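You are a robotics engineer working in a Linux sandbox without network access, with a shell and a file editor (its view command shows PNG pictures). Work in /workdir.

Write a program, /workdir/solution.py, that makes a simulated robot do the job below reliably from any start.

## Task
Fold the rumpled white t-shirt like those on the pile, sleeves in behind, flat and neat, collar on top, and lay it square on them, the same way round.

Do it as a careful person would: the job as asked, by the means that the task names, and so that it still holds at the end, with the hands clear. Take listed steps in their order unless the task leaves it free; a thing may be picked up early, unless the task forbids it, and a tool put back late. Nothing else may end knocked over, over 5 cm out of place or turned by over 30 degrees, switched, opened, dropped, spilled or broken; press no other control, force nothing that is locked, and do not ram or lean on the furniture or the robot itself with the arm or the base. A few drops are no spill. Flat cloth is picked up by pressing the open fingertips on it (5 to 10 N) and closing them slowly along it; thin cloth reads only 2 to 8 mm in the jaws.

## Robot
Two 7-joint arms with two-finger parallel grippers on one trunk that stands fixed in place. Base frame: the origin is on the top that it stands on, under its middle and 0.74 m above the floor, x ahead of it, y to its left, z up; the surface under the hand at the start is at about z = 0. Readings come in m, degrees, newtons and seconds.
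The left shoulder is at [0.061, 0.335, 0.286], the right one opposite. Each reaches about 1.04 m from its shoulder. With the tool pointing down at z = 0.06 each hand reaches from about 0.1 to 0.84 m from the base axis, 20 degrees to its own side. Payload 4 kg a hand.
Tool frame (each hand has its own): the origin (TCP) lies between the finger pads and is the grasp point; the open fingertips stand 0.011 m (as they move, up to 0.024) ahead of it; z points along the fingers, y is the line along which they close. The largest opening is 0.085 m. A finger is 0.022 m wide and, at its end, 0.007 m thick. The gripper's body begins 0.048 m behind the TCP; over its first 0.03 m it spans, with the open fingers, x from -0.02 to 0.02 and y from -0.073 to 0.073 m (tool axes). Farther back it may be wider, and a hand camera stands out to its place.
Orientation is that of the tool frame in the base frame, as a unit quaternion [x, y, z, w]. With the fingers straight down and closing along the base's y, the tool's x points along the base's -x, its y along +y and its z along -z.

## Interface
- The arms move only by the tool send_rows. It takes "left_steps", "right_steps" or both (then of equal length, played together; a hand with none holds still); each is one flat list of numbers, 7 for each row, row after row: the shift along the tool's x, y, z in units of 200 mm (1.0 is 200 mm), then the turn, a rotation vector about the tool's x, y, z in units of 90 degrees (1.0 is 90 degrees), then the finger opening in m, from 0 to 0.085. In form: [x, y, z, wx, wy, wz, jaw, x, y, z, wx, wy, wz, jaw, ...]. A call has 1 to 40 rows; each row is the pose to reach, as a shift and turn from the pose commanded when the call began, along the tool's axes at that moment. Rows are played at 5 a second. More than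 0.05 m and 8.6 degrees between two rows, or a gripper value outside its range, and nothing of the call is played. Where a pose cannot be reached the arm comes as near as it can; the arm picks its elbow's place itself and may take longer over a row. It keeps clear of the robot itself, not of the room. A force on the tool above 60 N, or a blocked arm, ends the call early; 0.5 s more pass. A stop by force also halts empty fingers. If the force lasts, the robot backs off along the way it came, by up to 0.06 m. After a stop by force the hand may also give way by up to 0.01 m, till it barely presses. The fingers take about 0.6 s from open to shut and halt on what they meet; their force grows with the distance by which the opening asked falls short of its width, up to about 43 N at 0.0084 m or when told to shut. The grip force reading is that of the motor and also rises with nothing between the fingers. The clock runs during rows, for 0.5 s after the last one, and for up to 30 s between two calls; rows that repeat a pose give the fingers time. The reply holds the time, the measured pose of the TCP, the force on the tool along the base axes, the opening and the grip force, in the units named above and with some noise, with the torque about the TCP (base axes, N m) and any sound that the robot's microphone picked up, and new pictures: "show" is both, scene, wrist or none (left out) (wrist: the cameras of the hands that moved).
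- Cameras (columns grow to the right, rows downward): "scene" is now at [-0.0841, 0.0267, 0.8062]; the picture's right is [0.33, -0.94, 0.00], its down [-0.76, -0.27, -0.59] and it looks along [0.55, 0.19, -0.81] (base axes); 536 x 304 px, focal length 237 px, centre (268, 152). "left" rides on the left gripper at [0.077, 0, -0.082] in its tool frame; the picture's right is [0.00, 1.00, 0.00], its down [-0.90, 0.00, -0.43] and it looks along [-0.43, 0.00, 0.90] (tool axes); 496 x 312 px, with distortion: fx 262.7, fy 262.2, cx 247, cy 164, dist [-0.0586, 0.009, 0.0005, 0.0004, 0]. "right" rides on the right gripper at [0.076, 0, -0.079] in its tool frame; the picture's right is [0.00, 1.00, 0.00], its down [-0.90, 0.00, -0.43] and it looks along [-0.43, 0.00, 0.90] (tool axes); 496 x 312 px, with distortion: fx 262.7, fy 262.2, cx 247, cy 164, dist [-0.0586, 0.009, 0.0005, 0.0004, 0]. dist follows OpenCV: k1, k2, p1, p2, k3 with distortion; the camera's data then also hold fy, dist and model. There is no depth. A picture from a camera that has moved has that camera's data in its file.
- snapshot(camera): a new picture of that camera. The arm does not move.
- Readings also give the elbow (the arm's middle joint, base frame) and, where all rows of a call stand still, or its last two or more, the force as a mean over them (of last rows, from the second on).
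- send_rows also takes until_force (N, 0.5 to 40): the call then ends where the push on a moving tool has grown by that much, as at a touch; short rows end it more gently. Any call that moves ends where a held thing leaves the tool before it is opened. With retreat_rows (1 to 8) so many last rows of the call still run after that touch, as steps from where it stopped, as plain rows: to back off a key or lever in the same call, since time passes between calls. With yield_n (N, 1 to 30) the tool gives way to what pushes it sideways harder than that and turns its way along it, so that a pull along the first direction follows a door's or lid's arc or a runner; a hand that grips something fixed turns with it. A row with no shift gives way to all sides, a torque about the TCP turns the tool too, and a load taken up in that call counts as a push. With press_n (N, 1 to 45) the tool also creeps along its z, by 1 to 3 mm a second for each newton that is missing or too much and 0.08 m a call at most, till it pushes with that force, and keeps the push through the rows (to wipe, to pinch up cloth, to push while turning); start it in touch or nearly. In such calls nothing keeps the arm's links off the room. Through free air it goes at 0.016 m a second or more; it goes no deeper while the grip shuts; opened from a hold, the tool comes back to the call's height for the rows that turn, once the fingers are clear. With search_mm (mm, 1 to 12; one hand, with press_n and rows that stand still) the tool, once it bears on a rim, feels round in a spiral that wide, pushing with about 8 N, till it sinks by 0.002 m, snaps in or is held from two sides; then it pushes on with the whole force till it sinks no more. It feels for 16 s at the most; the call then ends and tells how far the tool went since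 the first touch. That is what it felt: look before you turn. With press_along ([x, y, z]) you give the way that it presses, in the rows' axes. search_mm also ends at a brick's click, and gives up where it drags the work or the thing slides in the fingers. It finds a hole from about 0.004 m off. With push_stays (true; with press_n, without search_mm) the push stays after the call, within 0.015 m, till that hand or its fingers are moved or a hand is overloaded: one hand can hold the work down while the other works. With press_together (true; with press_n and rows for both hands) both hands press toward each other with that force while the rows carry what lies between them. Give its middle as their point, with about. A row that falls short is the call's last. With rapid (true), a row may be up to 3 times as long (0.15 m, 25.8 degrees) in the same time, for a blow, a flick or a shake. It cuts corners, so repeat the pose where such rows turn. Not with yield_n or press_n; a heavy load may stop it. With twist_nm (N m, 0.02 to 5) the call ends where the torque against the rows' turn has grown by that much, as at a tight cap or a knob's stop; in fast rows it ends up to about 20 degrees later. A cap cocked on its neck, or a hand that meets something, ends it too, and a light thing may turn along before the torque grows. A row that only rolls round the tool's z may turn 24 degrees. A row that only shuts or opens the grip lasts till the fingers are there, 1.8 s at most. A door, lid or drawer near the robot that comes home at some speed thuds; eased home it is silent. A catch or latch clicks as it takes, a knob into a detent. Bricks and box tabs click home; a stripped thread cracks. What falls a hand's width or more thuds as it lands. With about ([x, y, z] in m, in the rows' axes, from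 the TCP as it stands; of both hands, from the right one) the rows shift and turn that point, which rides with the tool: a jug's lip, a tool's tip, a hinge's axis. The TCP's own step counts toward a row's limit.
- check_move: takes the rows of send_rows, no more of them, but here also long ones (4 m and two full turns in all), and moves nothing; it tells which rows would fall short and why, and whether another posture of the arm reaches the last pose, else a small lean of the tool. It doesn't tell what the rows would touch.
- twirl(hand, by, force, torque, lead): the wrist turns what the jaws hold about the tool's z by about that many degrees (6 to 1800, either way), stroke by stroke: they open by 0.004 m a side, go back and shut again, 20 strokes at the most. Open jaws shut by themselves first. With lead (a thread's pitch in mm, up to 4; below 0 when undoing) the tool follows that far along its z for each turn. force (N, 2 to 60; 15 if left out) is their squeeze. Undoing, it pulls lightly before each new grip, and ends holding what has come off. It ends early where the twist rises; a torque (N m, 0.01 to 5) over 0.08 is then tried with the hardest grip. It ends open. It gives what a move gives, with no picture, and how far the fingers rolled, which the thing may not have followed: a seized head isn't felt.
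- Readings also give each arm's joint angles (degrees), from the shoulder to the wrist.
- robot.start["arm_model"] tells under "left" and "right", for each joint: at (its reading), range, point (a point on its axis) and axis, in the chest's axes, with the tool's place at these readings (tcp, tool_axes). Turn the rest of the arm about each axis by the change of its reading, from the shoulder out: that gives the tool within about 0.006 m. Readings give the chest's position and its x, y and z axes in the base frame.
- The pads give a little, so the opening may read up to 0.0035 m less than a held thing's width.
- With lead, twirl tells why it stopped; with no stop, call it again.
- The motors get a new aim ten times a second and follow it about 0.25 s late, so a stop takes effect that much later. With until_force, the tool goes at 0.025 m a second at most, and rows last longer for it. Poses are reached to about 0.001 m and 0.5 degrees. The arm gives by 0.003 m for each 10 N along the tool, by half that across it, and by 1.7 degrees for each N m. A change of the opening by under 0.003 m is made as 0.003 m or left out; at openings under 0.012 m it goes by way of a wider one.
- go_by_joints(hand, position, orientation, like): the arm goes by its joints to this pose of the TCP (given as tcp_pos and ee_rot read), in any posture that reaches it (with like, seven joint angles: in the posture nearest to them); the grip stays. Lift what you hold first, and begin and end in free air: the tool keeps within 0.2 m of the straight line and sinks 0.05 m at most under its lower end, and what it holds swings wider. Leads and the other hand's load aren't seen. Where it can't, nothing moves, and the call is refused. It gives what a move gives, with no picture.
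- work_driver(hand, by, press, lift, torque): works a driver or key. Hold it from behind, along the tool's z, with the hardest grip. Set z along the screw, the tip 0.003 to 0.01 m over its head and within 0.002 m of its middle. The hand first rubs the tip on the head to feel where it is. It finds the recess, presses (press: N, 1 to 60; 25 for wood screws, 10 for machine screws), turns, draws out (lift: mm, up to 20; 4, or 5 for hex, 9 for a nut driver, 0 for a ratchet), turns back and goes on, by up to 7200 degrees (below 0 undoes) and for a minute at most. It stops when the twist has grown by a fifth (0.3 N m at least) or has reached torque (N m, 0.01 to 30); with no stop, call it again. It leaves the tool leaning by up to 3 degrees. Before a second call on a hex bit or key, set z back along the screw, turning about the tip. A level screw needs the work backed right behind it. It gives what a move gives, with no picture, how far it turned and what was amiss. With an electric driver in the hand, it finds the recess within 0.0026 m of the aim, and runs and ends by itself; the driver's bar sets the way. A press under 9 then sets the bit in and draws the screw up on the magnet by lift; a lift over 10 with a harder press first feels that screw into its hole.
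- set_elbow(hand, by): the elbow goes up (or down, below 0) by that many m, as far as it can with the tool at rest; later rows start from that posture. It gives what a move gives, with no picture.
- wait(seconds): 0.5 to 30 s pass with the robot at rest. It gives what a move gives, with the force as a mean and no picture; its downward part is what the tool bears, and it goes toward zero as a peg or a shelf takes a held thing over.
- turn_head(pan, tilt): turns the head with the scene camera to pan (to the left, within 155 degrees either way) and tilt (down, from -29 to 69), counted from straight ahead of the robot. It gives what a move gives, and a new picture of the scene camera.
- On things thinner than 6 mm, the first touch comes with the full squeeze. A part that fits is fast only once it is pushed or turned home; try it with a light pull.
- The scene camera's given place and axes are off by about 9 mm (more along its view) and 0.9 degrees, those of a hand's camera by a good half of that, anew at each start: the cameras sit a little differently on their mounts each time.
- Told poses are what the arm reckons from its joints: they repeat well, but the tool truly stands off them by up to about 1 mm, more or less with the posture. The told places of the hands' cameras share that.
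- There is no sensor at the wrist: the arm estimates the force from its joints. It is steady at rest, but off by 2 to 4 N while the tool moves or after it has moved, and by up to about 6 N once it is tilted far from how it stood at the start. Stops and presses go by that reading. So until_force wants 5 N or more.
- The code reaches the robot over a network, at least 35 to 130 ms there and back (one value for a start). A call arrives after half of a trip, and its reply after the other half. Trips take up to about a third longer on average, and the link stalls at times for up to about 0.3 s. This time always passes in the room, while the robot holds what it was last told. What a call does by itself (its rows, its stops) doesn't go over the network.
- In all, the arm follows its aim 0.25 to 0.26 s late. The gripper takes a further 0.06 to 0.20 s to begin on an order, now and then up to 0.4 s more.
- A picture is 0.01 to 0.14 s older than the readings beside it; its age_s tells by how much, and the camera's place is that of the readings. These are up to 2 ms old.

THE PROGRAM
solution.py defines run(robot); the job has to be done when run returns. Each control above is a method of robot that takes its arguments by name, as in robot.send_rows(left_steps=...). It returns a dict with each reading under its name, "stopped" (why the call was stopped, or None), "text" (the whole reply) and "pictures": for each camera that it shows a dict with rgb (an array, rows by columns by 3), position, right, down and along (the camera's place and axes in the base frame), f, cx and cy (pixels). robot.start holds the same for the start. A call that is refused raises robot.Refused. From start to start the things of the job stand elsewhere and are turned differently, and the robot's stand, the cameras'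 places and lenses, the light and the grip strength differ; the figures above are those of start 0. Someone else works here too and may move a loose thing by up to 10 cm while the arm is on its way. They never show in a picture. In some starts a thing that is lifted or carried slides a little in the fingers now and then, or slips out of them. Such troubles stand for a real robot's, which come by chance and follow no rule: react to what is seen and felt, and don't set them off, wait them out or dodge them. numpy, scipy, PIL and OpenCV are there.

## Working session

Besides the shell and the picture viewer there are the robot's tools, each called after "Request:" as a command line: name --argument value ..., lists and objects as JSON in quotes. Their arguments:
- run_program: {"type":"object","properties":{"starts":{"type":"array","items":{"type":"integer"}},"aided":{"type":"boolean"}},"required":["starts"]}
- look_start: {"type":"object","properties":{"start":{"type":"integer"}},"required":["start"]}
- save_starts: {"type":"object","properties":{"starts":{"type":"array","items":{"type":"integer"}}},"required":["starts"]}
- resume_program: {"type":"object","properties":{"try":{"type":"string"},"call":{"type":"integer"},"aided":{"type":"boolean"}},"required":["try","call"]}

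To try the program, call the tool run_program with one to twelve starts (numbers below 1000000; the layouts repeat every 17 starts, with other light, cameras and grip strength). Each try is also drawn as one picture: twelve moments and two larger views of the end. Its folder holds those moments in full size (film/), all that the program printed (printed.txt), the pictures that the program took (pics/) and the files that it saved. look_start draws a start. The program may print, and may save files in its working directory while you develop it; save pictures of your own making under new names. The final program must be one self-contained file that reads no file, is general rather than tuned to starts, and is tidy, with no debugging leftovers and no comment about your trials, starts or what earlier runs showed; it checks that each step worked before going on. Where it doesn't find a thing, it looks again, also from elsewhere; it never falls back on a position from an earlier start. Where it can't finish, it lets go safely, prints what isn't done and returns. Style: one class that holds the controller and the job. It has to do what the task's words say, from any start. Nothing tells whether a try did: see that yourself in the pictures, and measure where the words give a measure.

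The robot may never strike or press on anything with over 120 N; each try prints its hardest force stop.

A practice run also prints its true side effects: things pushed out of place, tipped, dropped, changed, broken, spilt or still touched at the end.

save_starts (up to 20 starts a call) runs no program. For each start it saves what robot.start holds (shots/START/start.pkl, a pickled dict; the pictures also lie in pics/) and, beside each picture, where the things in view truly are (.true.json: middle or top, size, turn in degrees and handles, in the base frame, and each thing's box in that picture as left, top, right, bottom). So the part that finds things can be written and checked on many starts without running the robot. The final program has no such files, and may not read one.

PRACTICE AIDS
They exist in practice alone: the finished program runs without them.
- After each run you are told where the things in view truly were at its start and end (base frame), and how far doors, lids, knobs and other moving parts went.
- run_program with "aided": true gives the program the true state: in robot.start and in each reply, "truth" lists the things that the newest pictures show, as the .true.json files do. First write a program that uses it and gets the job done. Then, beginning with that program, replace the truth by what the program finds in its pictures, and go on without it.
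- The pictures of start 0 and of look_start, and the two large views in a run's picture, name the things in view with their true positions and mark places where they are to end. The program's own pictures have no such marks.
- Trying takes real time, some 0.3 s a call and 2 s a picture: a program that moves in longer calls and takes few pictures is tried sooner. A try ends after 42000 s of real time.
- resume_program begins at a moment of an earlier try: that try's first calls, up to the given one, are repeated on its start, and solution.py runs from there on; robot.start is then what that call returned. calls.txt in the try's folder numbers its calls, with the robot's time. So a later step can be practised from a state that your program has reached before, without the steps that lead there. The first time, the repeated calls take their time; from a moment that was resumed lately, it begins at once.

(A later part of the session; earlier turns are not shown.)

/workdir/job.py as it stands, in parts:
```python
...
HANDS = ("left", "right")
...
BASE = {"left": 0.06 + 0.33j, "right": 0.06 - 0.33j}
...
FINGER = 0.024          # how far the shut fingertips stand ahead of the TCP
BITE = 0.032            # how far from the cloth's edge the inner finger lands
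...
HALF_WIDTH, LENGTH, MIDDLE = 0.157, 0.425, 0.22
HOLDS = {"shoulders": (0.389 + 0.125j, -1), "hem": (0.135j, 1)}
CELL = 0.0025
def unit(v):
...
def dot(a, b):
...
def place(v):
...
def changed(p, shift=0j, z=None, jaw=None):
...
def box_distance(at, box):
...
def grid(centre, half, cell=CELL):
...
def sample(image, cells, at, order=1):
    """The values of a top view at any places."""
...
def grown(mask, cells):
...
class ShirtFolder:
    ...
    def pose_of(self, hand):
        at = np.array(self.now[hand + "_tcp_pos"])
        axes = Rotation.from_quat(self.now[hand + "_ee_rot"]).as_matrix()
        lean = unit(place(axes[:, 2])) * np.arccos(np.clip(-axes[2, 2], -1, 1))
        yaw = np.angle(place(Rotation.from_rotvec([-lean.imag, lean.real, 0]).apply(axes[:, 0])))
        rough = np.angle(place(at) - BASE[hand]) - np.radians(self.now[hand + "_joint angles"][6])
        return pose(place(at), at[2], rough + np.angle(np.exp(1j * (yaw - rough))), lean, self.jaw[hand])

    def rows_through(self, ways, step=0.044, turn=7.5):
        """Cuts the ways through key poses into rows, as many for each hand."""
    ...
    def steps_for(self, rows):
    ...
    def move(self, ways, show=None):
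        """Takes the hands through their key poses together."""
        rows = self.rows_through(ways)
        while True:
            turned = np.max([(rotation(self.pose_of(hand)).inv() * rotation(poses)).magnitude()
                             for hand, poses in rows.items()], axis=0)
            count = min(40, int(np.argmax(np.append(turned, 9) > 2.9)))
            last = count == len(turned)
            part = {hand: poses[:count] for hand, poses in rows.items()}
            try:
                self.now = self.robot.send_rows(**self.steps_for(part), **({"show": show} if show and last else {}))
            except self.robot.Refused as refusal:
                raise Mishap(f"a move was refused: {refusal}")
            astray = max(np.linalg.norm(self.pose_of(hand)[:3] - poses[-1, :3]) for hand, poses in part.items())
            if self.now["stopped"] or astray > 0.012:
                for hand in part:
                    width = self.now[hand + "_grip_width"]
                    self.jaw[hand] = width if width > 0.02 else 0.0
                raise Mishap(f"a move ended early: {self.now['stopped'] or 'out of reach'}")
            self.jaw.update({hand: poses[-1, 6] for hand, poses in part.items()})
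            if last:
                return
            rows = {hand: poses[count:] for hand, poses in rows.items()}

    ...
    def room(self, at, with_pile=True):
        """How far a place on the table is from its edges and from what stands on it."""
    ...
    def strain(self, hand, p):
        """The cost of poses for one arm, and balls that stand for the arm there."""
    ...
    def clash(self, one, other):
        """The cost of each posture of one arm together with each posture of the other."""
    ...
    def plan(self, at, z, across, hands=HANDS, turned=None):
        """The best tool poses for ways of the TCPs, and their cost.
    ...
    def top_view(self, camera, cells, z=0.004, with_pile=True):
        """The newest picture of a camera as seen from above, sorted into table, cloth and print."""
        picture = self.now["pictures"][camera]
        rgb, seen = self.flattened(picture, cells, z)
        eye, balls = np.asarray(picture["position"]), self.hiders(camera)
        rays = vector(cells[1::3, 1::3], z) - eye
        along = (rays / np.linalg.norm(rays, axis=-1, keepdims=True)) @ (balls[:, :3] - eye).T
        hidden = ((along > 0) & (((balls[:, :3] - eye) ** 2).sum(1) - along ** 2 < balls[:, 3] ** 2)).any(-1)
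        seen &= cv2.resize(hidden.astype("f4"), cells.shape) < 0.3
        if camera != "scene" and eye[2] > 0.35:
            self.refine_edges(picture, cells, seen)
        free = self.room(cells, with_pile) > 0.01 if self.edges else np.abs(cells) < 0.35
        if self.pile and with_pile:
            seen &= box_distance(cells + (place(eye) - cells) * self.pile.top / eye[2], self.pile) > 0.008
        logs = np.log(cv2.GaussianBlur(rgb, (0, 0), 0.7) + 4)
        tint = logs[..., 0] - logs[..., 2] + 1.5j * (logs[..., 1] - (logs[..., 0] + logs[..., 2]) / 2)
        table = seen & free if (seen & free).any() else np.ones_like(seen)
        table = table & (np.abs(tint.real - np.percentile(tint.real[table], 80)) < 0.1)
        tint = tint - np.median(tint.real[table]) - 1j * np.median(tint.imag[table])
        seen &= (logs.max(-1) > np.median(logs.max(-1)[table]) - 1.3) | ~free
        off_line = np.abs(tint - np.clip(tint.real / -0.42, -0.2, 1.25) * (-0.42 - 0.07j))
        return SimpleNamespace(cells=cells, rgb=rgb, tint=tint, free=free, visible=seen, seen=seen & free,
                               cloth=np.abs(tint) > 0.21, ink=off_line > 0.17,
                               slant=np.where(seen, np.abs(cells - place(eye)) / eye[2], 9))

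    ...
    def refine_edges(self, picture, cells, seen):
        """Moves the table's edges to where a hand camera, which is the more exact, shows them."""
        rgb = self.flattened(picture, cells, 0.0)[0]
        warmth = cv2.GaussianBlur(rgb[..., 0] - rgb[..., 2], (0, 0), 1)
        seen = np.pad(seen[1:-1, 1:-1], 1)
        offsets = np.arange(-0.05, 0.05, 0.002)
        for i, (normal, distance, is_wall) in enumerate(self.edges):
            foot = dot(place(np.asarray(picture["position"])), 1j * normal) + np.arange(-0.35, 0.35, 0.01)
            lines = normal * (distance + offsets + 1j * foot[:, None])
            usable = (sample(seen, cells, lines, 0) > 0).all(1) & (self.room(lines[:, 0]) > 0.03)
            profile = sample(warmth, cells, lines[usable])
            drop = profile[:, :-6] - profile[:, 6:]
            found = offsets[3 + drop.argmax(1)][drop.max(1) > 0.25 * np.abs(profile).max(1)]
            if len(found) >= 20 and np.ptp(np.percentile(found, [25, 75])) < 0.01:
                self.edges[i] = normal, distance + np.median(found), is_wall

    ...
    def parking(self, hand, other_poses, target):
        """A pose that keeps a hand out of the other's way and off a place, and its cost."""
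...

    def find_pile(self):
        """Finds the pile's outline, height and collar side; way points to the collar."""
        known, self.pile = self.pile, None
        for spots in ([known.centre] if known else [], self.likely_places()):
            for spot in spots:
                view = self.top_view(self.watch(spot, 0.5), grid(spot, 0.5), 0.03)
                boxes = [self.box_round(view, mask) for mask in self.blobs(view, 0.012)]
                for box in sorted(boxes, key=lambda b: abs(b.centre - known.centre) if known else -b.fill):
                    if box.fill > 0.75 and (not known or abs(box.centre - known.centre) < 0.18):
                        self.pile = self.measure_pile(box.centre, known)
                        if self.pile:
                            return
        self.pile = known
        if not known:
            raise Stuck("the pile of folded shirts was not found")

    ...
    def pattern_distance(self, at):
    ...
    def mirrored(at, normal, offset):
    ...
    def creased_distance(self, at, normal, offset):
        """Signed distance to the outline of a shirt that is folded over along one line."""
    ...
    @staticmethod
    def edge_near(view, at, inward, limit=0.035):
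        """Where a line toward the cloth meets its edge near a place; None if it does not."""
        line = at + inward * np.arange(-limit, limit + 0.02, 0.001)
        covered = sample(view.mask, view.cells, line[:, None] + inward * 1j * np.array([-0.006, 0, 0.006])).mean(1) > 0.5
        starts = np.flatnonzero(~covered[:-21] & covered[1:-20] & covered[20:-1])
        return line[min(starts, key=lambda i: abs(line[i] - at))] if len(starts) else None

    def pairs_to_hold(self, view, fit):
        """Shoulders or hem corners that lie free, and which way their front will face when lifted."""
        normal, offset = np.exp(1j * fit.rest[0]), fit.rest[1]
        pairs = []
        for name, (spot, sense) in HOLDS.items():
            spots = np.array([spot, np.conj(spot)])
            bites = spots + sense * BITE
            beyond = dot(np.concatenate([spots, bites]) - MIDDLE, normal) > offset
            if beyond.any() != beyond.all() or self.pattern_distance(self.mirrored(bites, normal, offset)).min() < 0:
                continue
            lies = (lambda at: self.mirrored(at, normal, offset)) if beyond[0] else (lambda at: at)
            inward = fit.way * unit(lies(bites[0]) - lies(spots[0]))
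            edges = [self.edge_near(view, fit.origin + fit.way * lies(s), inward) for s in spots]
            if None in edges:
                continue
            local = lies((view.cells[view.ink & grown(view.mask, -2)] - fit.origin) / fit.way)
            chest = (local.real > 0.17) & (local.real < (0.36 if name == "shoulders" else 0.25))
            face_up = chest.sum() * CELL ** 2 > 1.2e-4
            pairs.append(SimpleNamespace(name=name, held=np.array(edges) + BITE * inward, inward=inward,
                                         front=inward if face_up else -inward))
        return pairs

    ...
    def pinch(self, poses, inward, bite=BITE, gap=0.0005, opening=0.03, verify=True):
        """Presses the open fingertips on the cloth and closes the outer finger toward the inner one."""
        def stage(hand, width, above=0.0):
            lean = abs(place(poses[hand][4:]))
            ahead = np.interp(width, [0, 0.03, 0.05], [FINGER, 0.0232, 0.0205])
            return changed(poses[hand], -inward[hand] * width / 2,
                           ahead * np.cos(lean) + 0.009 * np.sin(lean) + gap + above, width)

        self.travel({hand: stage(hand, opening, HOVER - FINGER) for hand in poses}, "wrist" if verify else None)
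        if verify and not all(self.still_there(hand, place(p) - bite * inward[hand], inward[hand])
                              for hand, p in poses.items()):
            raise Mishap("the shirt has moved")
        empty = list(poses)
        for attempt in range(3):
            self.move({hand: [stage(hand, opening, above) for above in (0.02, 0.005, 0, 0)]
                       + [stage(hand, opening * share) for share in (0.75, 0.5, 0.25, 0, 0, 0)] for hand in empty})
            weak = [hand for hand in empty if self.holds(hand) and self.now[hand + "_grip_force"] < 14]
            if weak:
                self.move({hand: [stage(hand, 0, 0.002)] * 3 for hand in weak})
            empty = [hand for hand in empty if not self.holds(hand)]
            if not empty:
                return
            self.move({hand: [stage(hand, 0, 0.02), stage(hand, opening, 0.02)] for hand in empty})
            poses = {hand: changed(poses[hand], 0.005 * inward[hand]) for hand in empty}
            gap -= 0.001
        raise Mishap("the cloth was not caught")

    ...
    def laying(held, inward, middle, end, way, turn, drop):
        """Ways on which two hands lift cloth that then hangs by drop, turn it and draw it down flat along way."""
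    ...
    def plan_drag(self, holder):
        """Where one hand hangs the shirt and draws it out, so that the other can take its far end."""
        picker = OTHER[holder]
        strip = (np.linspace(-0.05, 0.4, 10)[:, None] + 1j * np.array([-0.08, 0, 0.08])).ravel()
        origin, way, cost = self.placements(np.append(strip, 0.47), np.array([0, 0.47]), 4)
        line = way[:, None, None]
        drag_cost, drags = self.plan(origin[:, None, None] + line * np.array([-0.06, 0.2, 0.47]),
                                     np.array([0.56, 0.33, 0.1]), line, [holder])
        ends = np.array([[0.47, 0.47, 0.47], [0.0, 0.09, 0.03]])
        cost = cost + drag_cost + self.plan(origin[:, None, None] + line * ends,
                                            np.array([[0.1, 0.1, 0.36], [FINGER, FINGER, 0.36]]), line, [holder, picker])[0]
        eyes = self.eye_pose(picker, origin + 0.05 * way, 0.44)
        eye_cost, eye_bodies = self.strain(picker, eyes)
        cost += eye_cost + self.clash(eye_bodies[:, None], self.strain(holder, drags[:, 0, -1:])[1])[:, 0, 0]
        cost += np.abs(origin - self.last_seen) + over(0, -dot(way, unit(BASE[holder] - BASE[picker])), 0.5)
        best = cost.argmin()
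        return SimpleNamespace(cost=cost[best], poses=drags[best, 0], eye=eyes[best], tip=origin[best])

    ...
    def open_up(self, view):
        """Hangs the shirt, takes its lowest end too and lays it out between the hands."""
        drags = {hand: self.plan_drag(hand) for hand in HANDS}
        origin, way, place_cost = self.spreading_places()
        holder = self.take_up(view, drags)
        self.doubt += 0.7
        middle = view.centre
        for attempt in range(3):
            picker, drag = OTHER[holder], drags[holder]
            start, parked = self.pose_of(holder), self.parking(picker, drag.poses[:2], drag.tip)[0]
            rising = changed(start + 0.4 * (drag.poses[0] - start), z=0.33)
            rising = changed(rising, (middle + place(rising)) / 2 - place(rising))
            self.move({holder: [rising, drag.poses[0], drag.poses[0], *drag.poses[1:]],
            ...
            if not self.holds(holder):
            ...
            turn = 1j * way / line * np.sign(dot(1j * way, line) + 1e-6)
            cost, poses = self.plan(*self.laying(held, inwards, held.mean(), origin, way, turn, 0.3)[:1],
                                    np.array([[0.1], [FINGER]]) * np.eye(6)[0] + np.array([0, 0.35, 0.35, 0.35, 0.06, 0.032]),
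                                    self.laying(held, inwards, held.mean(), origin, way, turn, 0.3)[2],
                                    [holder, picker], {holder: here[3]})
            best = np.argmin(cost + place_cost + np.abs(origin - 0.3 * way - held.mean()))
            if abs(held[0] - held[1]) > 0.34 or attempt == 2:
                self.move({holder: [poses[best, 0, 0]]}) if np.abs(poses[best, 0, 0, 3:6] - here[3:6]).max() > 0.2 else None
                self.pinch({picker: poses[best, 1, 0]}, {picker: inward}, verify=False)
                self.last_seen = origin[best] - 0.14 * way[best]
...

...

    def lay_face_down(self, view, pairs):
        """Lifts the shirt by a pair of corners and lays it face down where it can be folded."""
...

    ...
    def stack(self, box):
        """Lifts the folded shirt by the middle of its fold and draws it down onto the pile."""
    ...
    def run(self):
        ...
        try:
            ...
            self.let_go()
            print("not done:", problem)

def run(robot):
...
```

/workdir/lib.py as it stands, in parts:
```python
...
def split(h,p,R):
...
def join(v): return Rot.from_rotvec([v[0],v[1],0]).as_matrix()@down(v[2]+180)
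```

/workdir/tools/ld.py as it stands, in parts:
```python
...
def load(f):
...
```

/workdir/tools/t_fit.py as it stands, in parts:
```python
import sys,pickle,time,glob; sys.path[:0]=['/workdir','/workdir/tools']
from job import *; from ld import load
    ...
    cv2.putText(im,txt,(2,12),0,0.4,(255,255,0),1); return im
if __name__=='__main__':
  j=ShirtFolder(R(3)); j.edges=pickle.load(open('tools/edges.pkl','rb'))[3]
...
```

View /workdir/view/s.png

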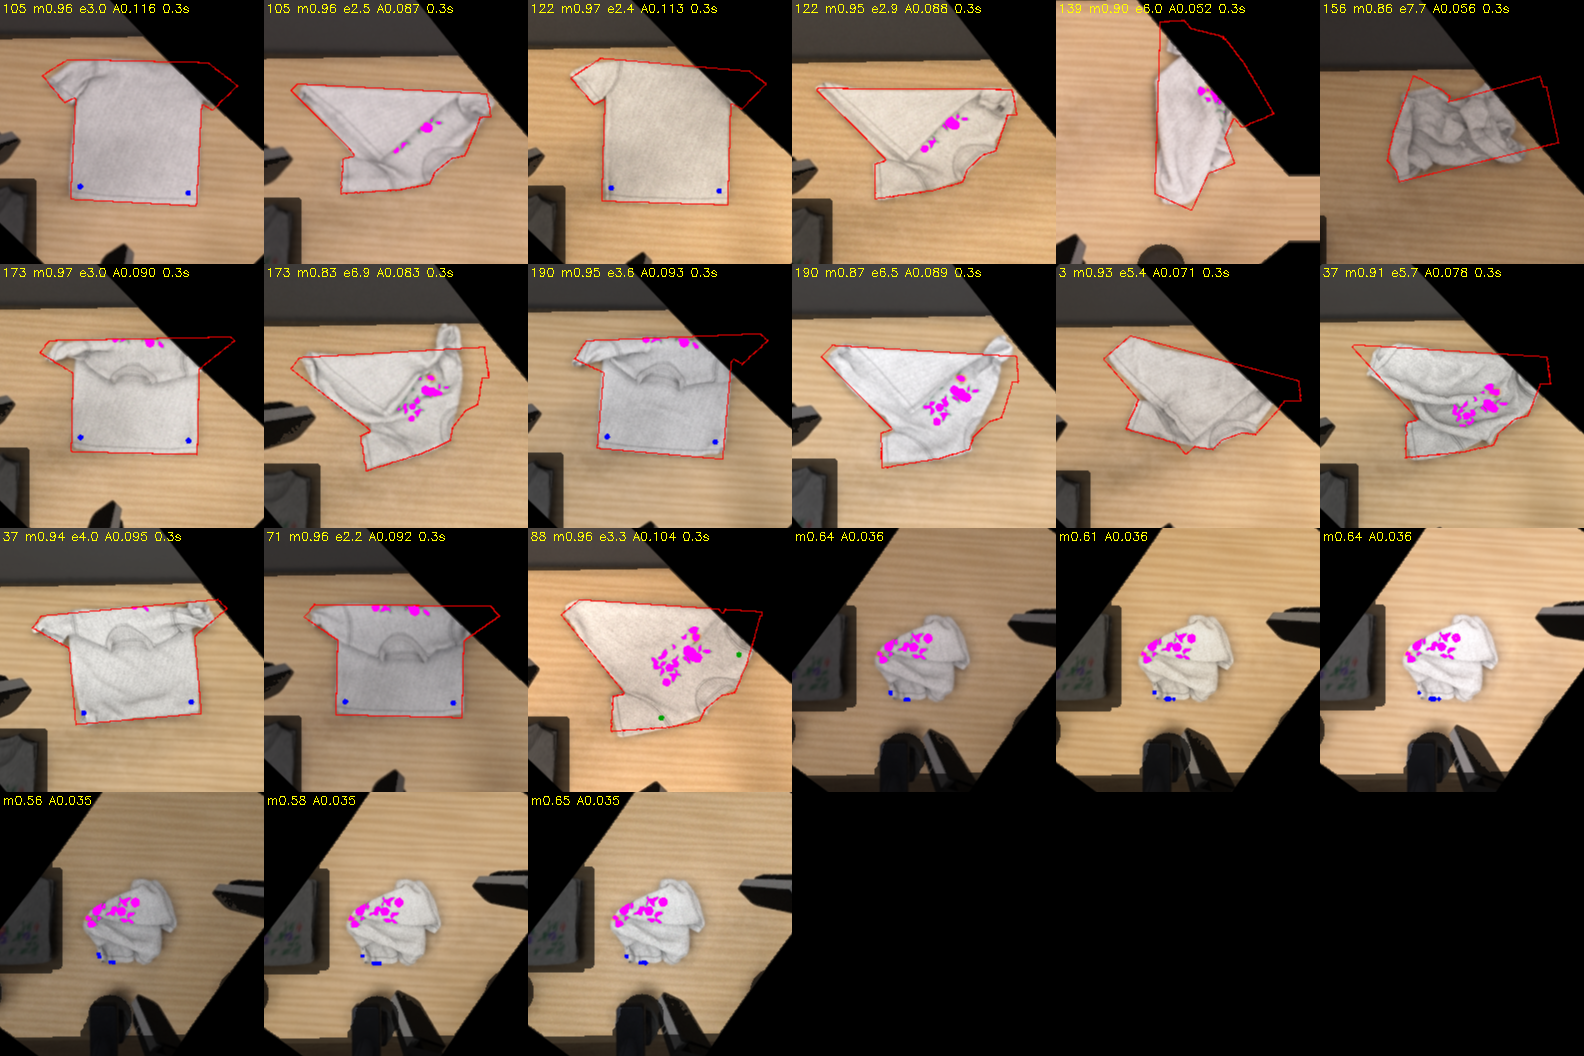

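```bash
cd /workdir; python - <<'E'
s=open('job.py').read()
def rep(a,b):
    global s
    assert s.count(a)==1,(s.count(a),a); s=s.replace(a,b)
rep("""            beyond = dot(np.concatenate([spots, bites]) - MIDDLE, normal) > offset
            if beyond.any() != beyond.all() or self.pattern_distance(self.mirrored(bites, normal, offset)).min() < 0:
                continue
            lies = (lambda at: self.mirrored(at, normal, offset)) if beyond[0] else (lambda at: at)
""","""            beyond, opposite = dot(bites - MIDDLE, normal) - offset, self.mirrored(bites, normal, offset)
            covered = (self.pattern_distance(opposite) < 0) & (np.abs(opposite.imag) < HALF_WIDTH) & (np.abs(beyond) > 0.04)
            if covered.any() or (beyond.min() < -0.015 and beyond.max() > 0.015):
                continue
            lies = (lambda at: self.mirrored(at, normal, offset)) if beyond.sum() > 0 else (lambda at: at)
""")
rep("def edge_near(view, at, inward, limit=0.035):","def edge_near(view, at, inward, limit=0.05):")
rep("""            foot = dot(place(np.asarray(picture["position"])), 1j * normal) + np.arange(-0.35, 0.35, 0.01)
            lines = normal * (distance + offsets + 1j * foot[:, None])
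            usable = (sample(seen, cells, lines, 0) > 0).all(1) & (self.room(lines[:, 0]) > 0.03)
""","""            lines = normal * (distance + offsets + 1j * (dot(below, 1j * normal) + np.arange(-0.4, 0.4, 0.01))[:, None])
            usable = ((sample(seen, cells, lines, 0) > 0).all(1) & (self.room(lines[:, 0]) > 0.03)
                      & (np.abs(lines[:, 0] - below) < 0.4))
""")
rep("""        offsets = np.arange(-0.05, 0.05, 0.002)
""","""        offsets, below = np.arange(-0.05, 0.05, 0.002), place(np.asarray(picture["position"]))
""")
rep("""        drag_cost, drags = self.plan(origin[:, None, None] + line * np.array([-0.06, 0.2, 0.47]),
                                     np.array([0.56, 0.33, 0.1]), line, [holder])
""","""        path = origin[:, None, None] + line * np.array([-0.06, 0.2, 0.47]), np.array([0.56, 0.33, 0.1]), line
        drag_cost, drags = self.plan(*path, [holder])
""")
rep("""        return SimpleNamespace(cost=cost[best], poses=drags[best, 0], eye=eyes[best], tip=origin[best])""",
"""        return SimpleNamespace(cost=cost[best], path=(path[0][[best]], path[1], way[best]), poses=drags[best, 0],
                               eye=eyes[best], tip=origin[best])""")
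rep("""            start, parked = self.pose_of(holder), self.parking(picker, drag.poses[:2], drag.tip)[0]
""","""            start = self.pose_of(holder)
            drag.poses = self.plan(*drag.path, [holder], {holder: start[3]})[1][0, 0]
            parked = self.parking(picker, drag.poses[:2], drag.tip)[0]
""")
rep("""            cost, poses = self.plan(*self.laying(held, inwards, held.mean(), origin, way, turn, 0.3)[:1],
                                    np.array([[0.1], [FINGER]]) * np.eye(6)[0] + np.array([0, 0.35, 0.35, 0.35, 0.06, 0.032]),
                                    self.laying(held, inwards, held.mean(), origin, way, turn, 0.3)[2],
                                    [holder, picker], {holder: here[3]})
""","""            at, z, across = self.laying(held, inwards, held.mean(), origin, way, turn, 0.3)
            cost, poses = self.plan(at, np.array([[here[2], *z[1:]], z]), across, [holder, picker], {holder: here[3]})
""")
rep("""                self.move({holder: [poses[best, 0, 0]]}) if np.abs(poses[best, 0, 0, 3:6] - here[3:6]).max() > 0.2 else None
""","""                if np.abs(poses[best, 0, 0, 3:6] - here[3:6]).max() > 0.25:
                    self.move({holder: poses[best, 0, :1]})
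""")
open('job.py','w').write(s)
E
cat > dev.py <<'E'
import sys,os,time,pickle,inspect,traceback
from job import *
import job
def draw(j,view,fit=None,dist=None,pts=(),half=0.33,txt='',centre=None):
    im=(view.rgb*(0.35+0.65*view.seen[...,None])).astype('u1')
    if fit is not None:
        loc=(view.cells-fit.origin)/fit.way
        d=dist(loc,*fit.rest); im[np.abs(d)<0.0013]=(255,0,0)
    for h in pts: im[np.abs(view.cells-h)<0.005]=(0,0,255)
    c=((view.centre if centre is None else centre)-view.cells[0,0])/CELL; n=int(half/CELL)
    im=cv2.getRectSubPix(im,(2*n,2*n),(float(round(c.imag)),float(round(c.real))))[::-1,::-1].copy()
    cv2.putText(im,txt,(2,12),0,0.4,(255,255,0),1); return im
def c2(z): return f'({z.real:.3f},{z.imag:.3f})'
def deg(w): return int(round(np.degrees(np.angle(w))))
class Logged:
    def __init__(s,r,dev): s.r,s.dev,s.start,s.Refused,s.n=r,dev,r.start,r.Refused,0
    def __getattr__(s,name):
        def f(**k):
            t=time.time(); s.n+=1
            try: n=getattr(s.r,name)(**k)
            except s.Refused as e: print('  REFUSED',name,e); raise
            if name=='check_move': return n
            who=[x.function for x in inspect.stack()[1:8] if x.filename.endswith('job.py')][:4]
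            rows=max([len(v)//7 for a,v in k.items() if a.endswith('_steps')]+[0])
            l=f"[{s.n}] t={n['time_s']:.1f} real={time.time()-t:.0f} {name if name!='send_rows' else rows} {'<'.join(who)}"+(f" STOP={n['stopped']}" if n['stopped'] else '')
            for h in HANDS:
                if h+'_steps' in k or k.get('hand')==h:
                    l+=f"\n     {h[0]} {np.round(n[h+'_tcp_pos'],3).tolist()} F{n[h+'_contact_force']} w{n[h+'_grip_width']} g{n[h+'_grip_force']} q{np.round(n[h+'_joint angles']).astype(int).tolist()}"
            for x in n['text'].split('\n'):
                if 'reach' in x or 'sound' in x.lower() or 'left the' in x: l+='\n   !! '+x
            print(l); s.last=n
            if s.dev.budget and n['time_s']>s.dev.budget or time.time()-s.dev.t0>s.dev.real_budget: raise TimeoutError
            return n
        return f
class Dev(ShirtFolder):
    dry=False; mock=False; fake=None; budget=None; real_budget=1e9; shape='D'; face=1; pic=0; save=True
    def __init__(s,robot):
        s.t0=time.time(); super().__init__(Logged(robot,s)); s.costs=[]
    def keep(s,tag,im):
        s.pic+=1
        if s.save: cv2.imwrite(f'v{s.pic:02d}_{tag}.png',im[...,::-1])
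    def truth(s):
        for t in s.now.get('truth') or []:
            if 'white' in t['name']: print('   TRUE',{k:v for k,v in t.items() if k not in('name','box')})
    def find_table(s):
        super().find_table(); print('edges',[(deg(n),round(float(d),3),bool(w)) for n,d,w in s.edges])
    def measure_pile(s,c,known):
        b=super().measure_pile(c,known)
        print('pile',b and f'{c2(b.centre)} {deg(b.way)} {b.length:.3f}x{b.width:.3f} top {b.top:.3f} fill {b.fill:.2f}',[(t['centre'],t['yaw']) for t in s.now.get('truth') or [] if 'yaw' in t])
        print('edges',[(deg(n),round(float(d),3),bool(w)) for n,d,w in s.edges])
        return b
    def look(s,*a):
        v=super().look(*a); print('LOOK',c2(v.centre),f'area {v.mask.sum()*CELL**2:.3f} cut {len(v.cut)}'); s.truth(); s.view=v
        if s.save and not s.dry: pickle.dump((v.cells[0,0],v.rgb.astype('u1'),np.packbits(v.mask),np.packbits(v.seen),np.packbits(v.ink),np.packbits(v.free)),open(f'look{s.robot.n:03d}.pkl','wb'))
        return v
    def faults_of_flat(s,v,sh):
        r=super().faults_of_flat(v,sh); t=f'flat m{sh.match:.2f} e{sh.miss*1e3:.1f} grave {r[0]} slight {r[1]}'; print(t,c2(sh.origin),deg(sh.way))
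        if not r[0]: s.keep('flat',draw(s,v,sh,s.pattern_distance,txt=t))
        return r
    def recognise(s,v):
        s.fit=f=super().recognise(v); print(f'crease m{f.match:.2f} e{f.miss*1e3:.1f}',np.round(f.rest,2)); return f
    def lay_face_down(s,v,pairs):
        f=s.fit; t=' '.join(p.name+('-up' if dot(p.front,p.inward)>0 else '-down') for p in pairs); print('pairs',t)
        s.keep('pair',draw(s,v,f,lambda at,a,d:s.creased_distance(at,np.exp(1j*a),d),[h for p in pairs for h in p.held],txt=f'm{f.match:.2f} '+t))
        s.pairs=pairs; super().lay_face_down(v,pairs); print('   best folding place cost',s.folding_places[2].min().round(2))
    def take_up(s,v,drags):
        print('drags',{h:(round(d.cost,1),c2(d.tip),deg(d.path[2])) for h,d in drags.items()})
        try: return super().take_up(v,drags)
        finally: s.keep('heap',draw(s,v,pts=[place(s.pose_of(h)) for h in HANDS],txt=f'm{s.fit.match:.2f}'))
    def far_end(s,picker,drag):
        if s.dry:
            g=place(drag.poses[-1]); w=drag.path[2]; s.fake=lambda at:((lambda l:(l.real>0)&(l.real<0.45)&(np.abs(l.imag)<np.minimum(l.real*0.9+0.01,0.07)))((at-(g-0.45*w))/w),at.real>9)
        tip,i=super().far_end(picker,drag); print('tip',c2(tip),deg(i),'span',round(abs(tip-place(drag.poses[-1])),3)); s.truth()
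        s.keep('tip',draw(s,s.top_view(picker,grid(drag.tip,0.35)),pts=[tip,tip+BITE*i],centre=drag.tip)); return tip,i
    def refit(s,v,sh,sides,line):
        f=super().refit(v,sh,sides,line); t=f'sides {sides} aim {line:.3f} got {f.rest[0]:.3f} m{f.match:.2f} moved {abs(f.origin-sh.origin):.3f} {deg(f.way/sh.way)}'; print(t)
        s.keep('side',draw(s,v,f,lambda at,h:np.max([s.pattern_distance(at)]+[x*at.imag-h for x in sides],axis=0),txt=t)); return f
    def box_round(s,v,m):
        b=super().box_round(v,m)
        if inspect.stack()[1].function in('packet','measure_pile'):
            t=f'{b.length:.3f}x{b.width:.3f} fill {b.fill:.2f}'; print('box',t,c2(b.centre),deg(b.way))
            s.keep(inspect.stack()[1].function,draw(s,v,SimpleNamespace(origin=0,way=1,rest=[]),lambda at:box_distance(at,b),txt=t,centre=b.centre))
        return b
    def inspect(s):
        r=super().inspect(); print('INSPECT',np.round(r,3).tolist(),s.pile.length/2,s.pile.width/2); s.truth(); return r
    def top_view(s,cam,cells,*a,**k):
        v=super().top_view(cam,cells,*a,**k)
        if s.dry and s.fake and cam!='scene' and inspect.stack()[1].function not in('find_pile','measure_pile','inspect'):
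            v.cloth,v.ink=s.fake(cells); v.rgb[v.cloth]=220
        return v
    def holds(s,h):
        return (s.jaw[h]==0) if s.dry else super().holds(h)
    def still_there(s,*a):
        r=super().still_there(*a)
        if not r: print('   not there!')
        return r or s.dry
    def audit(s,ways):
        rows=s.rows_through(ways); out=[]
        full={h:rows[h] if h in rows else np.tile(s.pose_of(h),(len(next(iter(rows.values()))),1)) for h in HANDS}
        (a,A),(b,B)=(s.strain(h,full[h]) for h in HANDS); c=s.clash(A[:,None],B[:,None])[:,0,0]
        if max(a.max(),b.max(),c.max())>1.5:
            who=[x.function for x in inspect.stack()[2:8] if x.filename.endswith('job.py')][:3]
            print(f'   audit {who}: left {a.max():.1f}@{a.argmax()} right {b.max():.1f}@{b.argmax()} clash {c.max():.1f}@{c.argmax()} of {len(a)}')
        s.costs.append(max(a.max(),b.max(),c.max()))
    def move(s,ways,show=None):
        s.audit(ways)
        if s.dry and not s.mock:
            if min(p[2] for w in ways.values() for p in w)<0.09:
                rows=s.rows_through(ways); n=len(next(iter(rows.values()))); idx=np.unique(np.linspace(0,n-1,min(n,20)).round().astype(int))
                try:
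                    t=s.robot.check_move(**s.steps_for({h:r[idx] for h,r in rows.items()}))['text']
                    if 'every row' not in t: print('   CHECK',[x.function for x in inspect.stack()[1:4]],t[:400].replace('\n',' | '))
                except s.robot.Refused: pass
            ways={h:[changed(p,z=max(p[2],0.105)) for p in w] for h,w in ways.items()}
        super().move(ways,show)
    def carry(s,ways,sweep=None):
        who=inspect.stack()[1].function
        print('CARRY',who,{h:[c2(place(w[-1])),deg(np.exp(1j*w[-1][3])),int(np.degrees(abs(place(w[-1][4:]))))] for h,w in ways.items()})
        first={h:place(s.pose_of(h)) for h in ways}
        super().carry(ways,sweep)
        if not s.dry: return
        ends=np.array([place(w[-1]) for w in ways.values()]); go=unit(np.mean([place(w[-1])-place(w[-2]) for w in ways.values()]))
        ink=lambda l:(np.abs(l-0.27)<0.05)
        if who=='open_up':
            A,B=(0.29+0.22j,0.02-0.135j) if s.shape=='D' else (0.30+0.21j,0.30-0.21j)
            n=1j*unit(A-B); n=n if (n.real<0)==(s.shape=='D') else -n; off=dot(A-MIDDLE,n)+0.01
            w=go/n; o=ends.mean()-w*(A+B)/2
            s.fake=lambda at:(s.creased_distance((at-o)/w,n,off)<0,ink((at-o)/w-(0.03 if s.shape=='D' else -0.04))&(s.face>0))
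        elif who=='lay_face_down':
            w=go if any(p.name=='shoulders' for p in s.pairs) else -go; o=s.last_seen-MIDDLE*w; s.lim={1:1,-1:1}; s.span=[-1,1]; s.o,s.w=o,w
            s.fake=lambda at:((lambda l:(s.pattern_distance(l)<0)&(l.imag<s.lim[1])&(-l.imag<s.lim[-1])&(l.real>s.span[0])&(l.real<s.span[1]))((at-o)/w),at.real>9)
        elif who=='fold':
            d=go/s.w
            if abs(d.imag)>0.7: s.lim[-int(np.sign(d.imag))]=0.095
            else: s.span=[0.205,1] if d.real>0 else [-1,0.215]
def main(robot,**kw):
    sys.stdout=open('log.txt','w',buffering=1); print(kw)
    d=Dev(robot); d.__dict__.update(kw)
    try: d.run(); print('END')
    except TimeoutError: print('BUDGET')
    except Exception: print(traceback.format_exc())
    return d
E
cat > tools/mock.py <<'E'
import sys,pickle,time,json,io,contextlib; sys.path[:0]=['/workdir','/workdir/tools']
from dev import *
class Refused(Exception): pass
class Mock:
    Refused=Refused
    def __init__(s,k):
        s.start=pickle.load(open(f'shots/{k}/start.pkl','rb')); s.s=dict(s.start); s.active=0
    def reply(s,show=()):
        d=dict(s.s); d['pictures']={}
        for h in show:
            R=Rotation.from_quat(d[h+'_ee_rot']); p=dict(s.start['pictures'][h])
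            p.update(rgb=np.zeros((312,496,3),'u1')+np.array([200,166,125],'u1'),position=d[h+'_tcp_pos']+R.apply([0.077,0,-0.082]),right=R.apply([0,1,0]),down=R.apply([-0.902,0,-0.4315]),along=R.apply([-0.4315,0,0.902])); d['pictures'][h]=p
        return d
    def send_rows(s,show=None,**k):
        hs=[]
        for h in HANDS:
            if h+'_steps' not in k: continue
            r=np.array(k[h+'_steps']).reshape(-1,7); hs.append(h); assert 1<=len(r)<=40
            R=Rotation.from_quat(s.s[h+'_ee_rot']); P=np.vstack([np.zeros(3),r[:,:3]*0.2]); Q=Rotation.from_rotvec(np.vstack([np.zeros(3),r[:,3:6]*np.pi/2]))
            assert np.linalg.norm(np.diff(P,axis=0),axis=1).max()<0.05 and np.degrees((Q[:-1].inv()*Q[1:]).magnitude()).max()<8.6,'row too long'
            assert r[:,6].min()>=0 and r[:,6].max()<=0.085
            rel=-np.radians(s.s[h+'_joint angles'][6]); p0=np.array(s.s[h+'_tcp_pos'])
            for a,q in zip(P[1:],Q[1:]):
                p=p0+R.apply(a); x=(R*q).apply([1,0,0]); rel+=np.angle(place(x)/(place(p)-BASE[h])/np.exp(1j*rel))
            s.s[h+'_tcp_pos']=p; s.s[h+'_ee_rot']=(R*q).as_quat(); s.s[h+'_grip_width']=r[-1,6]; s.s[h+'_grip_force']=30; s.s[h+'_joint angles']=[0]*6+[-np.degrees(rel)]
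            s.s[h+'_elbow']=s.dev.strain(h,s.dev.pose_of.__func__(SimpleNamespace(now=s.s,jaw=s.dev.jaw),h))[1][2]
        s.s['time_s']+=len(r)*0.2+0.6
        if min(s.s[h+'_grip_width'] for h in HANDS)==0 or any(np.array(v)[6::7].min()==0 for v in k.values()): s.active+=len(r)*0.2+0.6
        return s.reply(hs if show else ())
class M(Dev):
    dry=mock=True; save=False
    def find_table(s): pass
    def find_pile(s): pass
    def inspect(s): pass
def setup(k,**kw):
    r=Mock(k); d=M(r); r.dev=d; d.__dict__.update(kw); L=pickle.load(open('tools/layouts.pkl','rb'))[k]
    d.edges=list(L['edges']); d.pile=SimpleNamespace(**L['pile']); c=L['heap']; d.last_seen=c
    d.fake=lambda at:((np.abs((at-c).real)<0.09)&(np.abs((at-c).imag)<0.1),at.real>9); return r,d
def plot(d,k,shapes):
    cells=grid(0.35,0.75,0.005); im=np.zeros(cells.shape+(3,),'u1')+60; im[d.room(cells)>0]=(200,166,125)
    for f,col in shapes:
        m=f(cells)[0]; im[m&~grown(m,-1)]=col
    im=im[::-1,::-1].copy(); cv2.putText(im,k,(2,12),0,0.45,(255,255,0),1); return im
if __name__=='__main__':
    T=[]; ks=[int(x) for x in sys.argv[1].split(',')]
    for k in ks:
        for shape,face in eval(sys.argv[2]):
            r,d=setup(k,shape=shape,face=face); shapes=[]; orig=d.look
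            def look(*a):
                f=d.fake; m=f(grid(0.35,0.75,0.005)); shapes.append((lambda c,m=m:m,[(0,0,0),(0,0,255),(255,0,0),(0,120,0),(0,120,0),(0,120,0)][min(len(shapes),5)])); return orig(*a)
            d.look=look; t=time.time(); b=io.StringIO()
            with contextlib.redirect_stdout(b):
                try: d.run()
                except Exception: print('TRACE',traceback.format_exc())
            open(f'view/mock{k}{shape}{face}.txt','w').write(b.getvalue())
            print(f'== {k} {shape} {face} cpu {time.time()-t:.0f} sim {r.s["time_s"]:.0f} active {r.active:.0f} carries {b.getvalue().count("CARRY")} max {max(d.costs):.1f}')
            for l in b.getvalue().split('\n'):
                if any(x in l for x in ('again','over:','not done','best fold')) or ('audit' in l and max(float(x.split('@')[0].split()[-1]) for x in __import__('re').findall(r' [\d.]+@',l))>4): print('  ',l)
            if 'TRACE' in b.getvalue(): print(b.getvalue().split('TRACE')[1])
            T.append(plot(d,f'{k} {shape} {face}',shapes[:3]+shapes[-1:]))
    while len(T)%6: T.append(T[0]*0)
    cv2.imwrite('view/s.png',np.vstack([np.hstack(T[i:i+6]) for i in range(0,len(T),6)])[...,::-1])
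E
python - <<'E'
import pickle,json,numpy as np,glob
E=pickle.load(open('tools/edges.pkl','rb')); L={}
for k in E:
    th=json.load(open(f'shots/{k}/pics/000_scene.true.json'))['things']
    p=max([t for t in th if 'yaw' in t],key=lambda t:t['centre'][2]); h=[t for t in th if 'white' in t['name']][0]
    e=list(E[k])
    if k in(4,5,8,10,12,16): e[0]=(e[0][0],0.355,False)
    L[k]=dict(edges=e,pile=dict(centre=complex(*p['centre'][:2]),way=np.exp(1j*np.radians(p['yaw']+90)),length=0.232,width=0.194,top=0.042),heap=complex(*h['centre'][:2]))
pickle.dump(L,open('tools/layouts.pkl','wb'))
E
python tools/mock.py 0,3,4 "[('D',1),('Y',-1)]"
```

```text
Traceback (most recent call last):
  File "<stdin>", line 5, in <module>
ValueError: max() iterable argument is empty
Traceback (most recent call last):
  File "/workdir/tools/mock.py", line 48, in <module>
    r,d=setup(k,shape=shape,face=face); shapes=[]; orig=d.look
        ~~~~~^^^^^^^^^^^^^^^^^^^^^^^^^
  File "/workdir/tools/mock.py", line 36, in setup
    r=Mock(k); d=M(r); r.dev=d; d.__dict__.update(kw); L=pickle.load(open('tools/layouts.pkl','rb'))[k]
                                                                     ~~~~^^^^^^^^^^^^^^^^^^^^^^^^^^
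FileNotFoundError: [Errno 2] No such file or directory: 'tools/layouts.pkl'
```

```bash
cd /workdir; cat > tools/mklay.py <<'E'
import pickle,json,numpy as np,glob
E=pickle.load(open('tools/edges.pkl','rb')); L={}
for k in E:
    th=sum([json.load(open(f))['things'] for f in glob.glob(f'shots/{k}/pics/000_*.true.json')],[])
    ps=[t for t in th if 'yaw' in t]
    if not ps: print(k,'no pile'); ps=[dict(centre=[0.52,0.76,0.03],yaw=-135)]
    p=max(ps,key=lambda t:t['centre'][2]); h=[t for t in th if 'white' in t['name']][0]
    e=list(E[k])
    if k in(4,5,8,10,12,16): e[0]=(e[0][0],0.355,False)
    L[k]=dict(edges=e,pile=dict(centre=complex(*p['centre'][:2]),way=np.exp(1j*np.radians(p['yaw']+90)),length=0.232,width=0.194,top=0.042),heap=complex(*h['centre'][:2]))
pickle.dump(L,open('tools/layouts.pkl','wb'))
E
python tools/mklay.py; python tools/mock.py 0,3,4 "[('D',1),('Y',-1)]"
```

```text
5 no pile
== 0 D 1 cpu 7 sim 129 active 64 carries 6 max 27.3
      audit ['travel', 'watch', 'look']: left 1.7@0 right 27.3@0 clash 0.0@0 of 60
      best folding place cost 0.64
== 0 Y -1 cpu 7 sim 138 active 68 carries 6 max 27.3
      audit ['travel', 'watch', 'look']: left 1.7@0 right 27.3@0 clash 0.0@0 of 60
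      audit ['carry', 'lay_face_down', 'spread_out']: left 0.0@0 right 0.4@38 clash 5.9@23 of 39
      best folding place cost 0.64
      audit ['travel', 'pinch', 'fold']: left 0.0@0 right 1.9@13 clash 5.5@18 of 28
      audit ['travel', 'pinch', 'stack']: left 5.1@35 right 0.0@0 clash 0.0@0 of 36
      audit ['pinch', 'stack', 'run']: left 5.1@1 right 0.0@0 clash 0.0@0 of 11
== 3 D 1 cpu 7 sim 134 active 65 carries 6 max 12.1
      audit ['travel', 'watch', 'look']: left 1.2@0 right 12.1@0 clash 0.0@0 of 60
      audit ['travel', 'watch', 'look']: left 0.0@0 right 5.5@13 clash 0.0@0 of 22
      best folding place cost 0.55
== 3 Y -1 cpu 6 sim 126 active 63 carries 6 max 12.1
      audit ['travel', 'watch', 'look']: left 1.2@0 right 12.1@0 clash 0.0@0 of 60
      audit ['travel', 'watch', 'look']: left 0.0@0 right 5.7@12 clash 0.0@0 of 22
      best folding place cost 0.55
      audit ['travel', 'pinch', 'fold']: left 6.1@12 right 0.0@0 clash 8.2@10 of 13
      audit ['pinch', 'fold', 'fold_in_half']: left 4.5@0 right 0.0@0 clash 0.3@0 of 11
== 4 D 1 cpu 5 sim 132 active 63 carries 6 max 80.3
      audit ['travel', 'watch', 'look']: left 0.0@0 right 19.5@0 clash 0.0@0 of 48
      audit ['carry', 'open_up', 'spread_out']: left 0.0@0 right 80.3@15 clash 0.0@0 of 38
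      best folding place cost 7.05
      audit ['pinch', 'fold', 'fold_sides']: left 5.0@3 right 0.3@8 clash 0.0@0 of 11
== 4 Y -1 cpu 4 sim 127 active 64 carries 6 max 80.3
      audit ['travel', 'watch', 'look']: left 0.0@0 right 19.5@0 clash 0.0@0 of 48
      audit ['carry', 'open_up', 'spread_out']: left 0.0@0 right 80.3@15 clash 0.0@0 of 38
      best folding place cost 7.05
      audit ['travel', 'watch', 'look']: left 0.0@0 right 9.9@5 clash 4.9@2 of 11
      audit ['travel', 'pinch', 'fold']: left 0.0@0 right 15.2@11 clash 1.7@19 of 25
```

View /workdir/view/s.png

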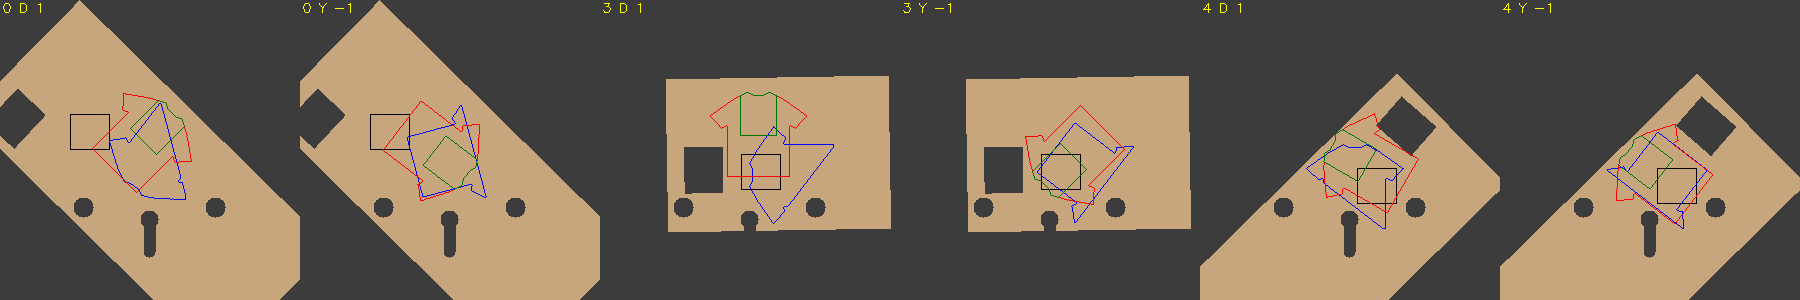

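```bash
cd /workdir; cut -c1-150 view/mock4D1.txt | sed -e 's/ F\[0.0, 0.0, 0.0\]//' -e 's/g30 q\[0, 0, 0, 0, 0, 0,/q7/' | head -120
```

```text
   audit ['travel', 'watch', 'look']: left 0.0@0 right 19.5@0 clash 0.0@0 of 48
[1] t=5.0 real=0 22 move<travel<watch<look
     l [0.457, -0.053, 0.364] w0.085 q7 136]
     r [0.367, -0.579, 0.299] w0.085 q7 -58]
[2] t=10.8 real=0 26 move<travel<watch<look
     l [0.159, -0.094, 0.457] w0.085 q7 0]
     r [0.336, -0.561, 0.3] w0.085 q7 0]
LOOK (0.170,-0.138) area 0.036 cut 0
flat m0.30 e11.5 grave True slight True (0.473,-0.061) -146
crease m0.55 e4.5 [1.57 0.02]
drags {'left': (np.float64(0.4), '(0.320,-0.034)', -158), 'right': (np.float64(0.3), '(0.273,-0.126)', -173)}
[3] t=13.4 real=0 10 move<travel<take_up<open_up
     l [0.304, 0.241, 0.3] w0.085 q7 0]
   audit ['travel', 'pinch', 'take_up']: left 0.0@0 right 1.5@9 clash 0.0@0 of 14
[4] t=16.8 real=0 14 move<travel<pinch<take_up
     r [0.097, -0.053, 0.12] w0.03 q7 24]
[5] t=19.6 real=0 11 move<pinch<take_up<open_up
     r [0.11, -0.061, 0.025] w0.0 q7 22]
[6] t=26.8 real=0 33 move<open_up<spread_out<run
     l [0.208, -0.089, 0.337] w0.085 q7 0]
     r [-0.193, -0.187, 0.1] w0.0 q7 53]
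tip (0.249,-0.129) -172 span 0.446
[7] t=28.6 real=0 6 move<travel<pinch<open_up
     l [0.232, -0.131, 0.12] w0.03 q7 13]
[8] t=31.4 real=0 11 move<pinch<open_up<spread_out
     l [0.217, -0.133, 0.025] w0.0 q7 11]
CARRY open_up {'right': ['(-0.020,-0.148)', 143, 11], 'left': ['(0.232,0.180)', -37, 11]}
   audit ['carry', 'open_up', 'spread_out']: left 0.0@0 right 80.3@15 clash 0.0@0 of 38
[9] t=39.6 real=0 38 move<carry<open_up<spread_out
     l [0.232, 0.18, 0.117] w0.03 q7 -4]
     r [-0.02, -0.148, 0.117] w0.03 q7 -29]
[10] t=42.8 real=0 13 move<travel<watch<look
     l [0.316, 0.285, 0.3] w0.085 q7 0]
     r [0.204, -0.091, 0.46] w0.085 q7 0]
   audit ['travel', 'watch', 'look']: left 0.0@0 right 3.8@17 clash 0.0@0 of 18
[11] t=47.0 real=0 18 move<travel<watch<look
     l [0.316, 0.285, 0.3] w0.085 q7 0]
     r [-0.013, -0.077, 0.469] w0.085 q7 0]
LOOK (0.206,-0.046) area 0.104 cut 0
flat m0.80 e5.4 grave True slight True (-0.049,-0.025) 0
crease m0.99 e0.8 [2.49 0.09]
pairs shoulders-up
[12] t=50.4 real=0 14 move<travel<pinch<lay_face_down
     l [0.324, 0.099, 0.12] w0.03 q7 -131]
     r [0.324, -0.151, 0.12] w0.03 q7 -56]
[13] t=53.2 real=0 11 move<pinch<lay_face_down<spread_out
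     l [0.309, 0.099, 0.024] w0.0 q7 -133]
     r [0.309, -0.151, 0.025] w0.0 q7 -54]
CARRY lay_face_down {'left': ['(0.454,-0.022)', -30, 0], 'right': ['(0.237,0.103)', -30, 0]}
   audit ['carry', 'lay_face_down', 'spread_out']: left 0.0@0 right 2.2@24 clash 0.9@44 of 45
[14] t=61.8 real=0 40 move<carry<lay_face_down<spread_out
     l [0.454, -0.022, 0.032] w0.0 q7 -11]
     r [0.237, 0.103, 0.032] w0.0 q7 98]
[15] t=63.4 real=0 5 move<carry<lay_face_down<spread_out
     l [0.454, -0.022, 0.117] w0.03 q7 -11]
     r [0.237, 0.103, 0.117] w0.03 q7 98]
   best folding place cost 7.05
[16] t=66.4 real=0 12 move<travel<watch<look
     l [0.415, 0.267, 0.3] w0.085 q7 0]
     r [0.247, -0.113, 0.457] w0.085 q7 0]
[17] t=69.8 real=0 14 move<travel<watch<look
     l [0.247, -0.257, 0.457] w0.085 q7 0]
     r [0.015, -0.074, 0.3] w0.085 q7 0]
LOOK (0.270,-0.084) area 0.137 cut 0
flat m1.00 e0.9 grave False slight False (0.168,-0.268) 60
[18] t=77.6 real=0 36 move<travel<pinch<fold
     l [0.129, 0.101, 0.12] w0.03 q7 -133]
     r [0.062, -0.167, 0.121] w0.03 q7 29]
   audit ['pinch', 'fold', 'fold_sides']: left 5.0@3 right 0.3@8 clash 0.0@0 of 11
[19] t=80.4 real=0 11 move<pinch<fold<fold_sides
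     l [0.142, 0.094, 0.025] w0.0 q7 -131]
     r [0.075, -0.175, 0.026] w0.0 q7 24]
CARRY fold {'left': ['(0.321,-0.010)', 60, 0], 'right': ['(0.122,-0.202)', 60, 22]}
[20] t=83.8 real=0 14 move<carry<fold<fold_sides
     l [0.347, -0.025, 0.121] w0.03 q7 -111]
     r [0.148, -0.217, 0.121] w0.03 q7 -8]
[21] t=88.2 real=0 19 move<travel<watch<look
     l [0.25, -0.043, 0.457] w0.085 q7 0]
     r [0.285, -0.46, 0.3] w0.085 q7 0]
[22] t=89.8 real=0 5 move<travel<watch<look
     l [0.296, 0.148, 0.457] w0.085 q7 0]
     r [0.285, -0.46, 0.3] w0.085 q7 0]
LOOK (0.303,-0.105) area 0.107 cut 0
sides [1] aim 0.097 got 0.093 m0.99 moved 0.001 0
[23] t=93.0 real=0 13 move<travel<pinch<fold
     l [0.509, -0.117, 0.12] w0.03 q7 75]
     r [0.3, -0.308, 0.121] w0.03 q7 -55]
[24] t=95.8 real=0 11 move<pinch<fold<fold_sides
     l [0.496, -0.11, 0.025] w0.0 q7 75]
     r [0.287, -0.3, 0.026] w0.0 q7 -53]
CARRY fold {'left': ['(0.319,-0.007)', -120, 0], 'right': ['(0.258,-0.283)', 60, 22]}
[25] t=99.2 real=0 14 move<carry<fold<fold_sides
     l [0.293, 0.008, 0.121] w0.03 q7 66]
     r [0.232, -0.268, 0.121] w0.03 q7 -40]
[26] t=102.6 real=0 14 move<travel<watch<look
     l [0.281, -0.065, 0.457] w0.085 q7 0]
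     r [0.285, -0.46, 0.3] w0.085 q7 0]
[27] t=104.2 real=0 5 move<travel<watch<look
     l [0.305, 0.139, 0.457] w0.085 q7 0]
     r [0.285, -0.46, 0.3] w0.085 q7 0]
LOOK (0.270,-0.090) area 0.078 cut 0
sides [1, -1] aim 0.101 got 0.094 m0.99 moved 0.001 0
[28] t=107.2 real=0 12 move<travel<pinch<fold
     l [0.113, -0.218, 0.122] w0.03 q7 -55]
     r [0.237, -0.29, 0.122] w0.03 q7 43]
[29] t=110.0 real=0 11 move<pinch<fold<fold_in_half
     l [0.12, -0.205, 0.027] w0.0 q7 -54]
     r [0.245, -0.277, 0.027] w0.0 q7 46]
CARRY fold {'left': ['(0.289,0.087)', -30, 11], 'right': ['(0.414,0.016)', -30, 22]}
[30] t=114.2 real=0 18 move<carry<fold<fold_in_half
     l [0.304, 0.113, 0.127] w0.03 q7 -12]
     r [0.429, 0.041, 0.127] w0.03 q7 75]
[31] t=117.6 real=0 14 move<travel<watch<look
     l [0.316, 0.375, 0.3] w0.085 q7 0]
     r [0.299, -0.027, 0.317] w0.085 q7 0]
LOOK (0.321,-0.001) area 0.039 cut 0
box 0.208x0.190 fill 0.95 (0.321,-0.001) 60
[32] t=118.4 real=0 1 move<travel<watch<look
     l [0.316, 0.375, 0.3] w0.085 q7 0]
     r [0.292, -0.037, 0.317] w0.085 q7 0]
```

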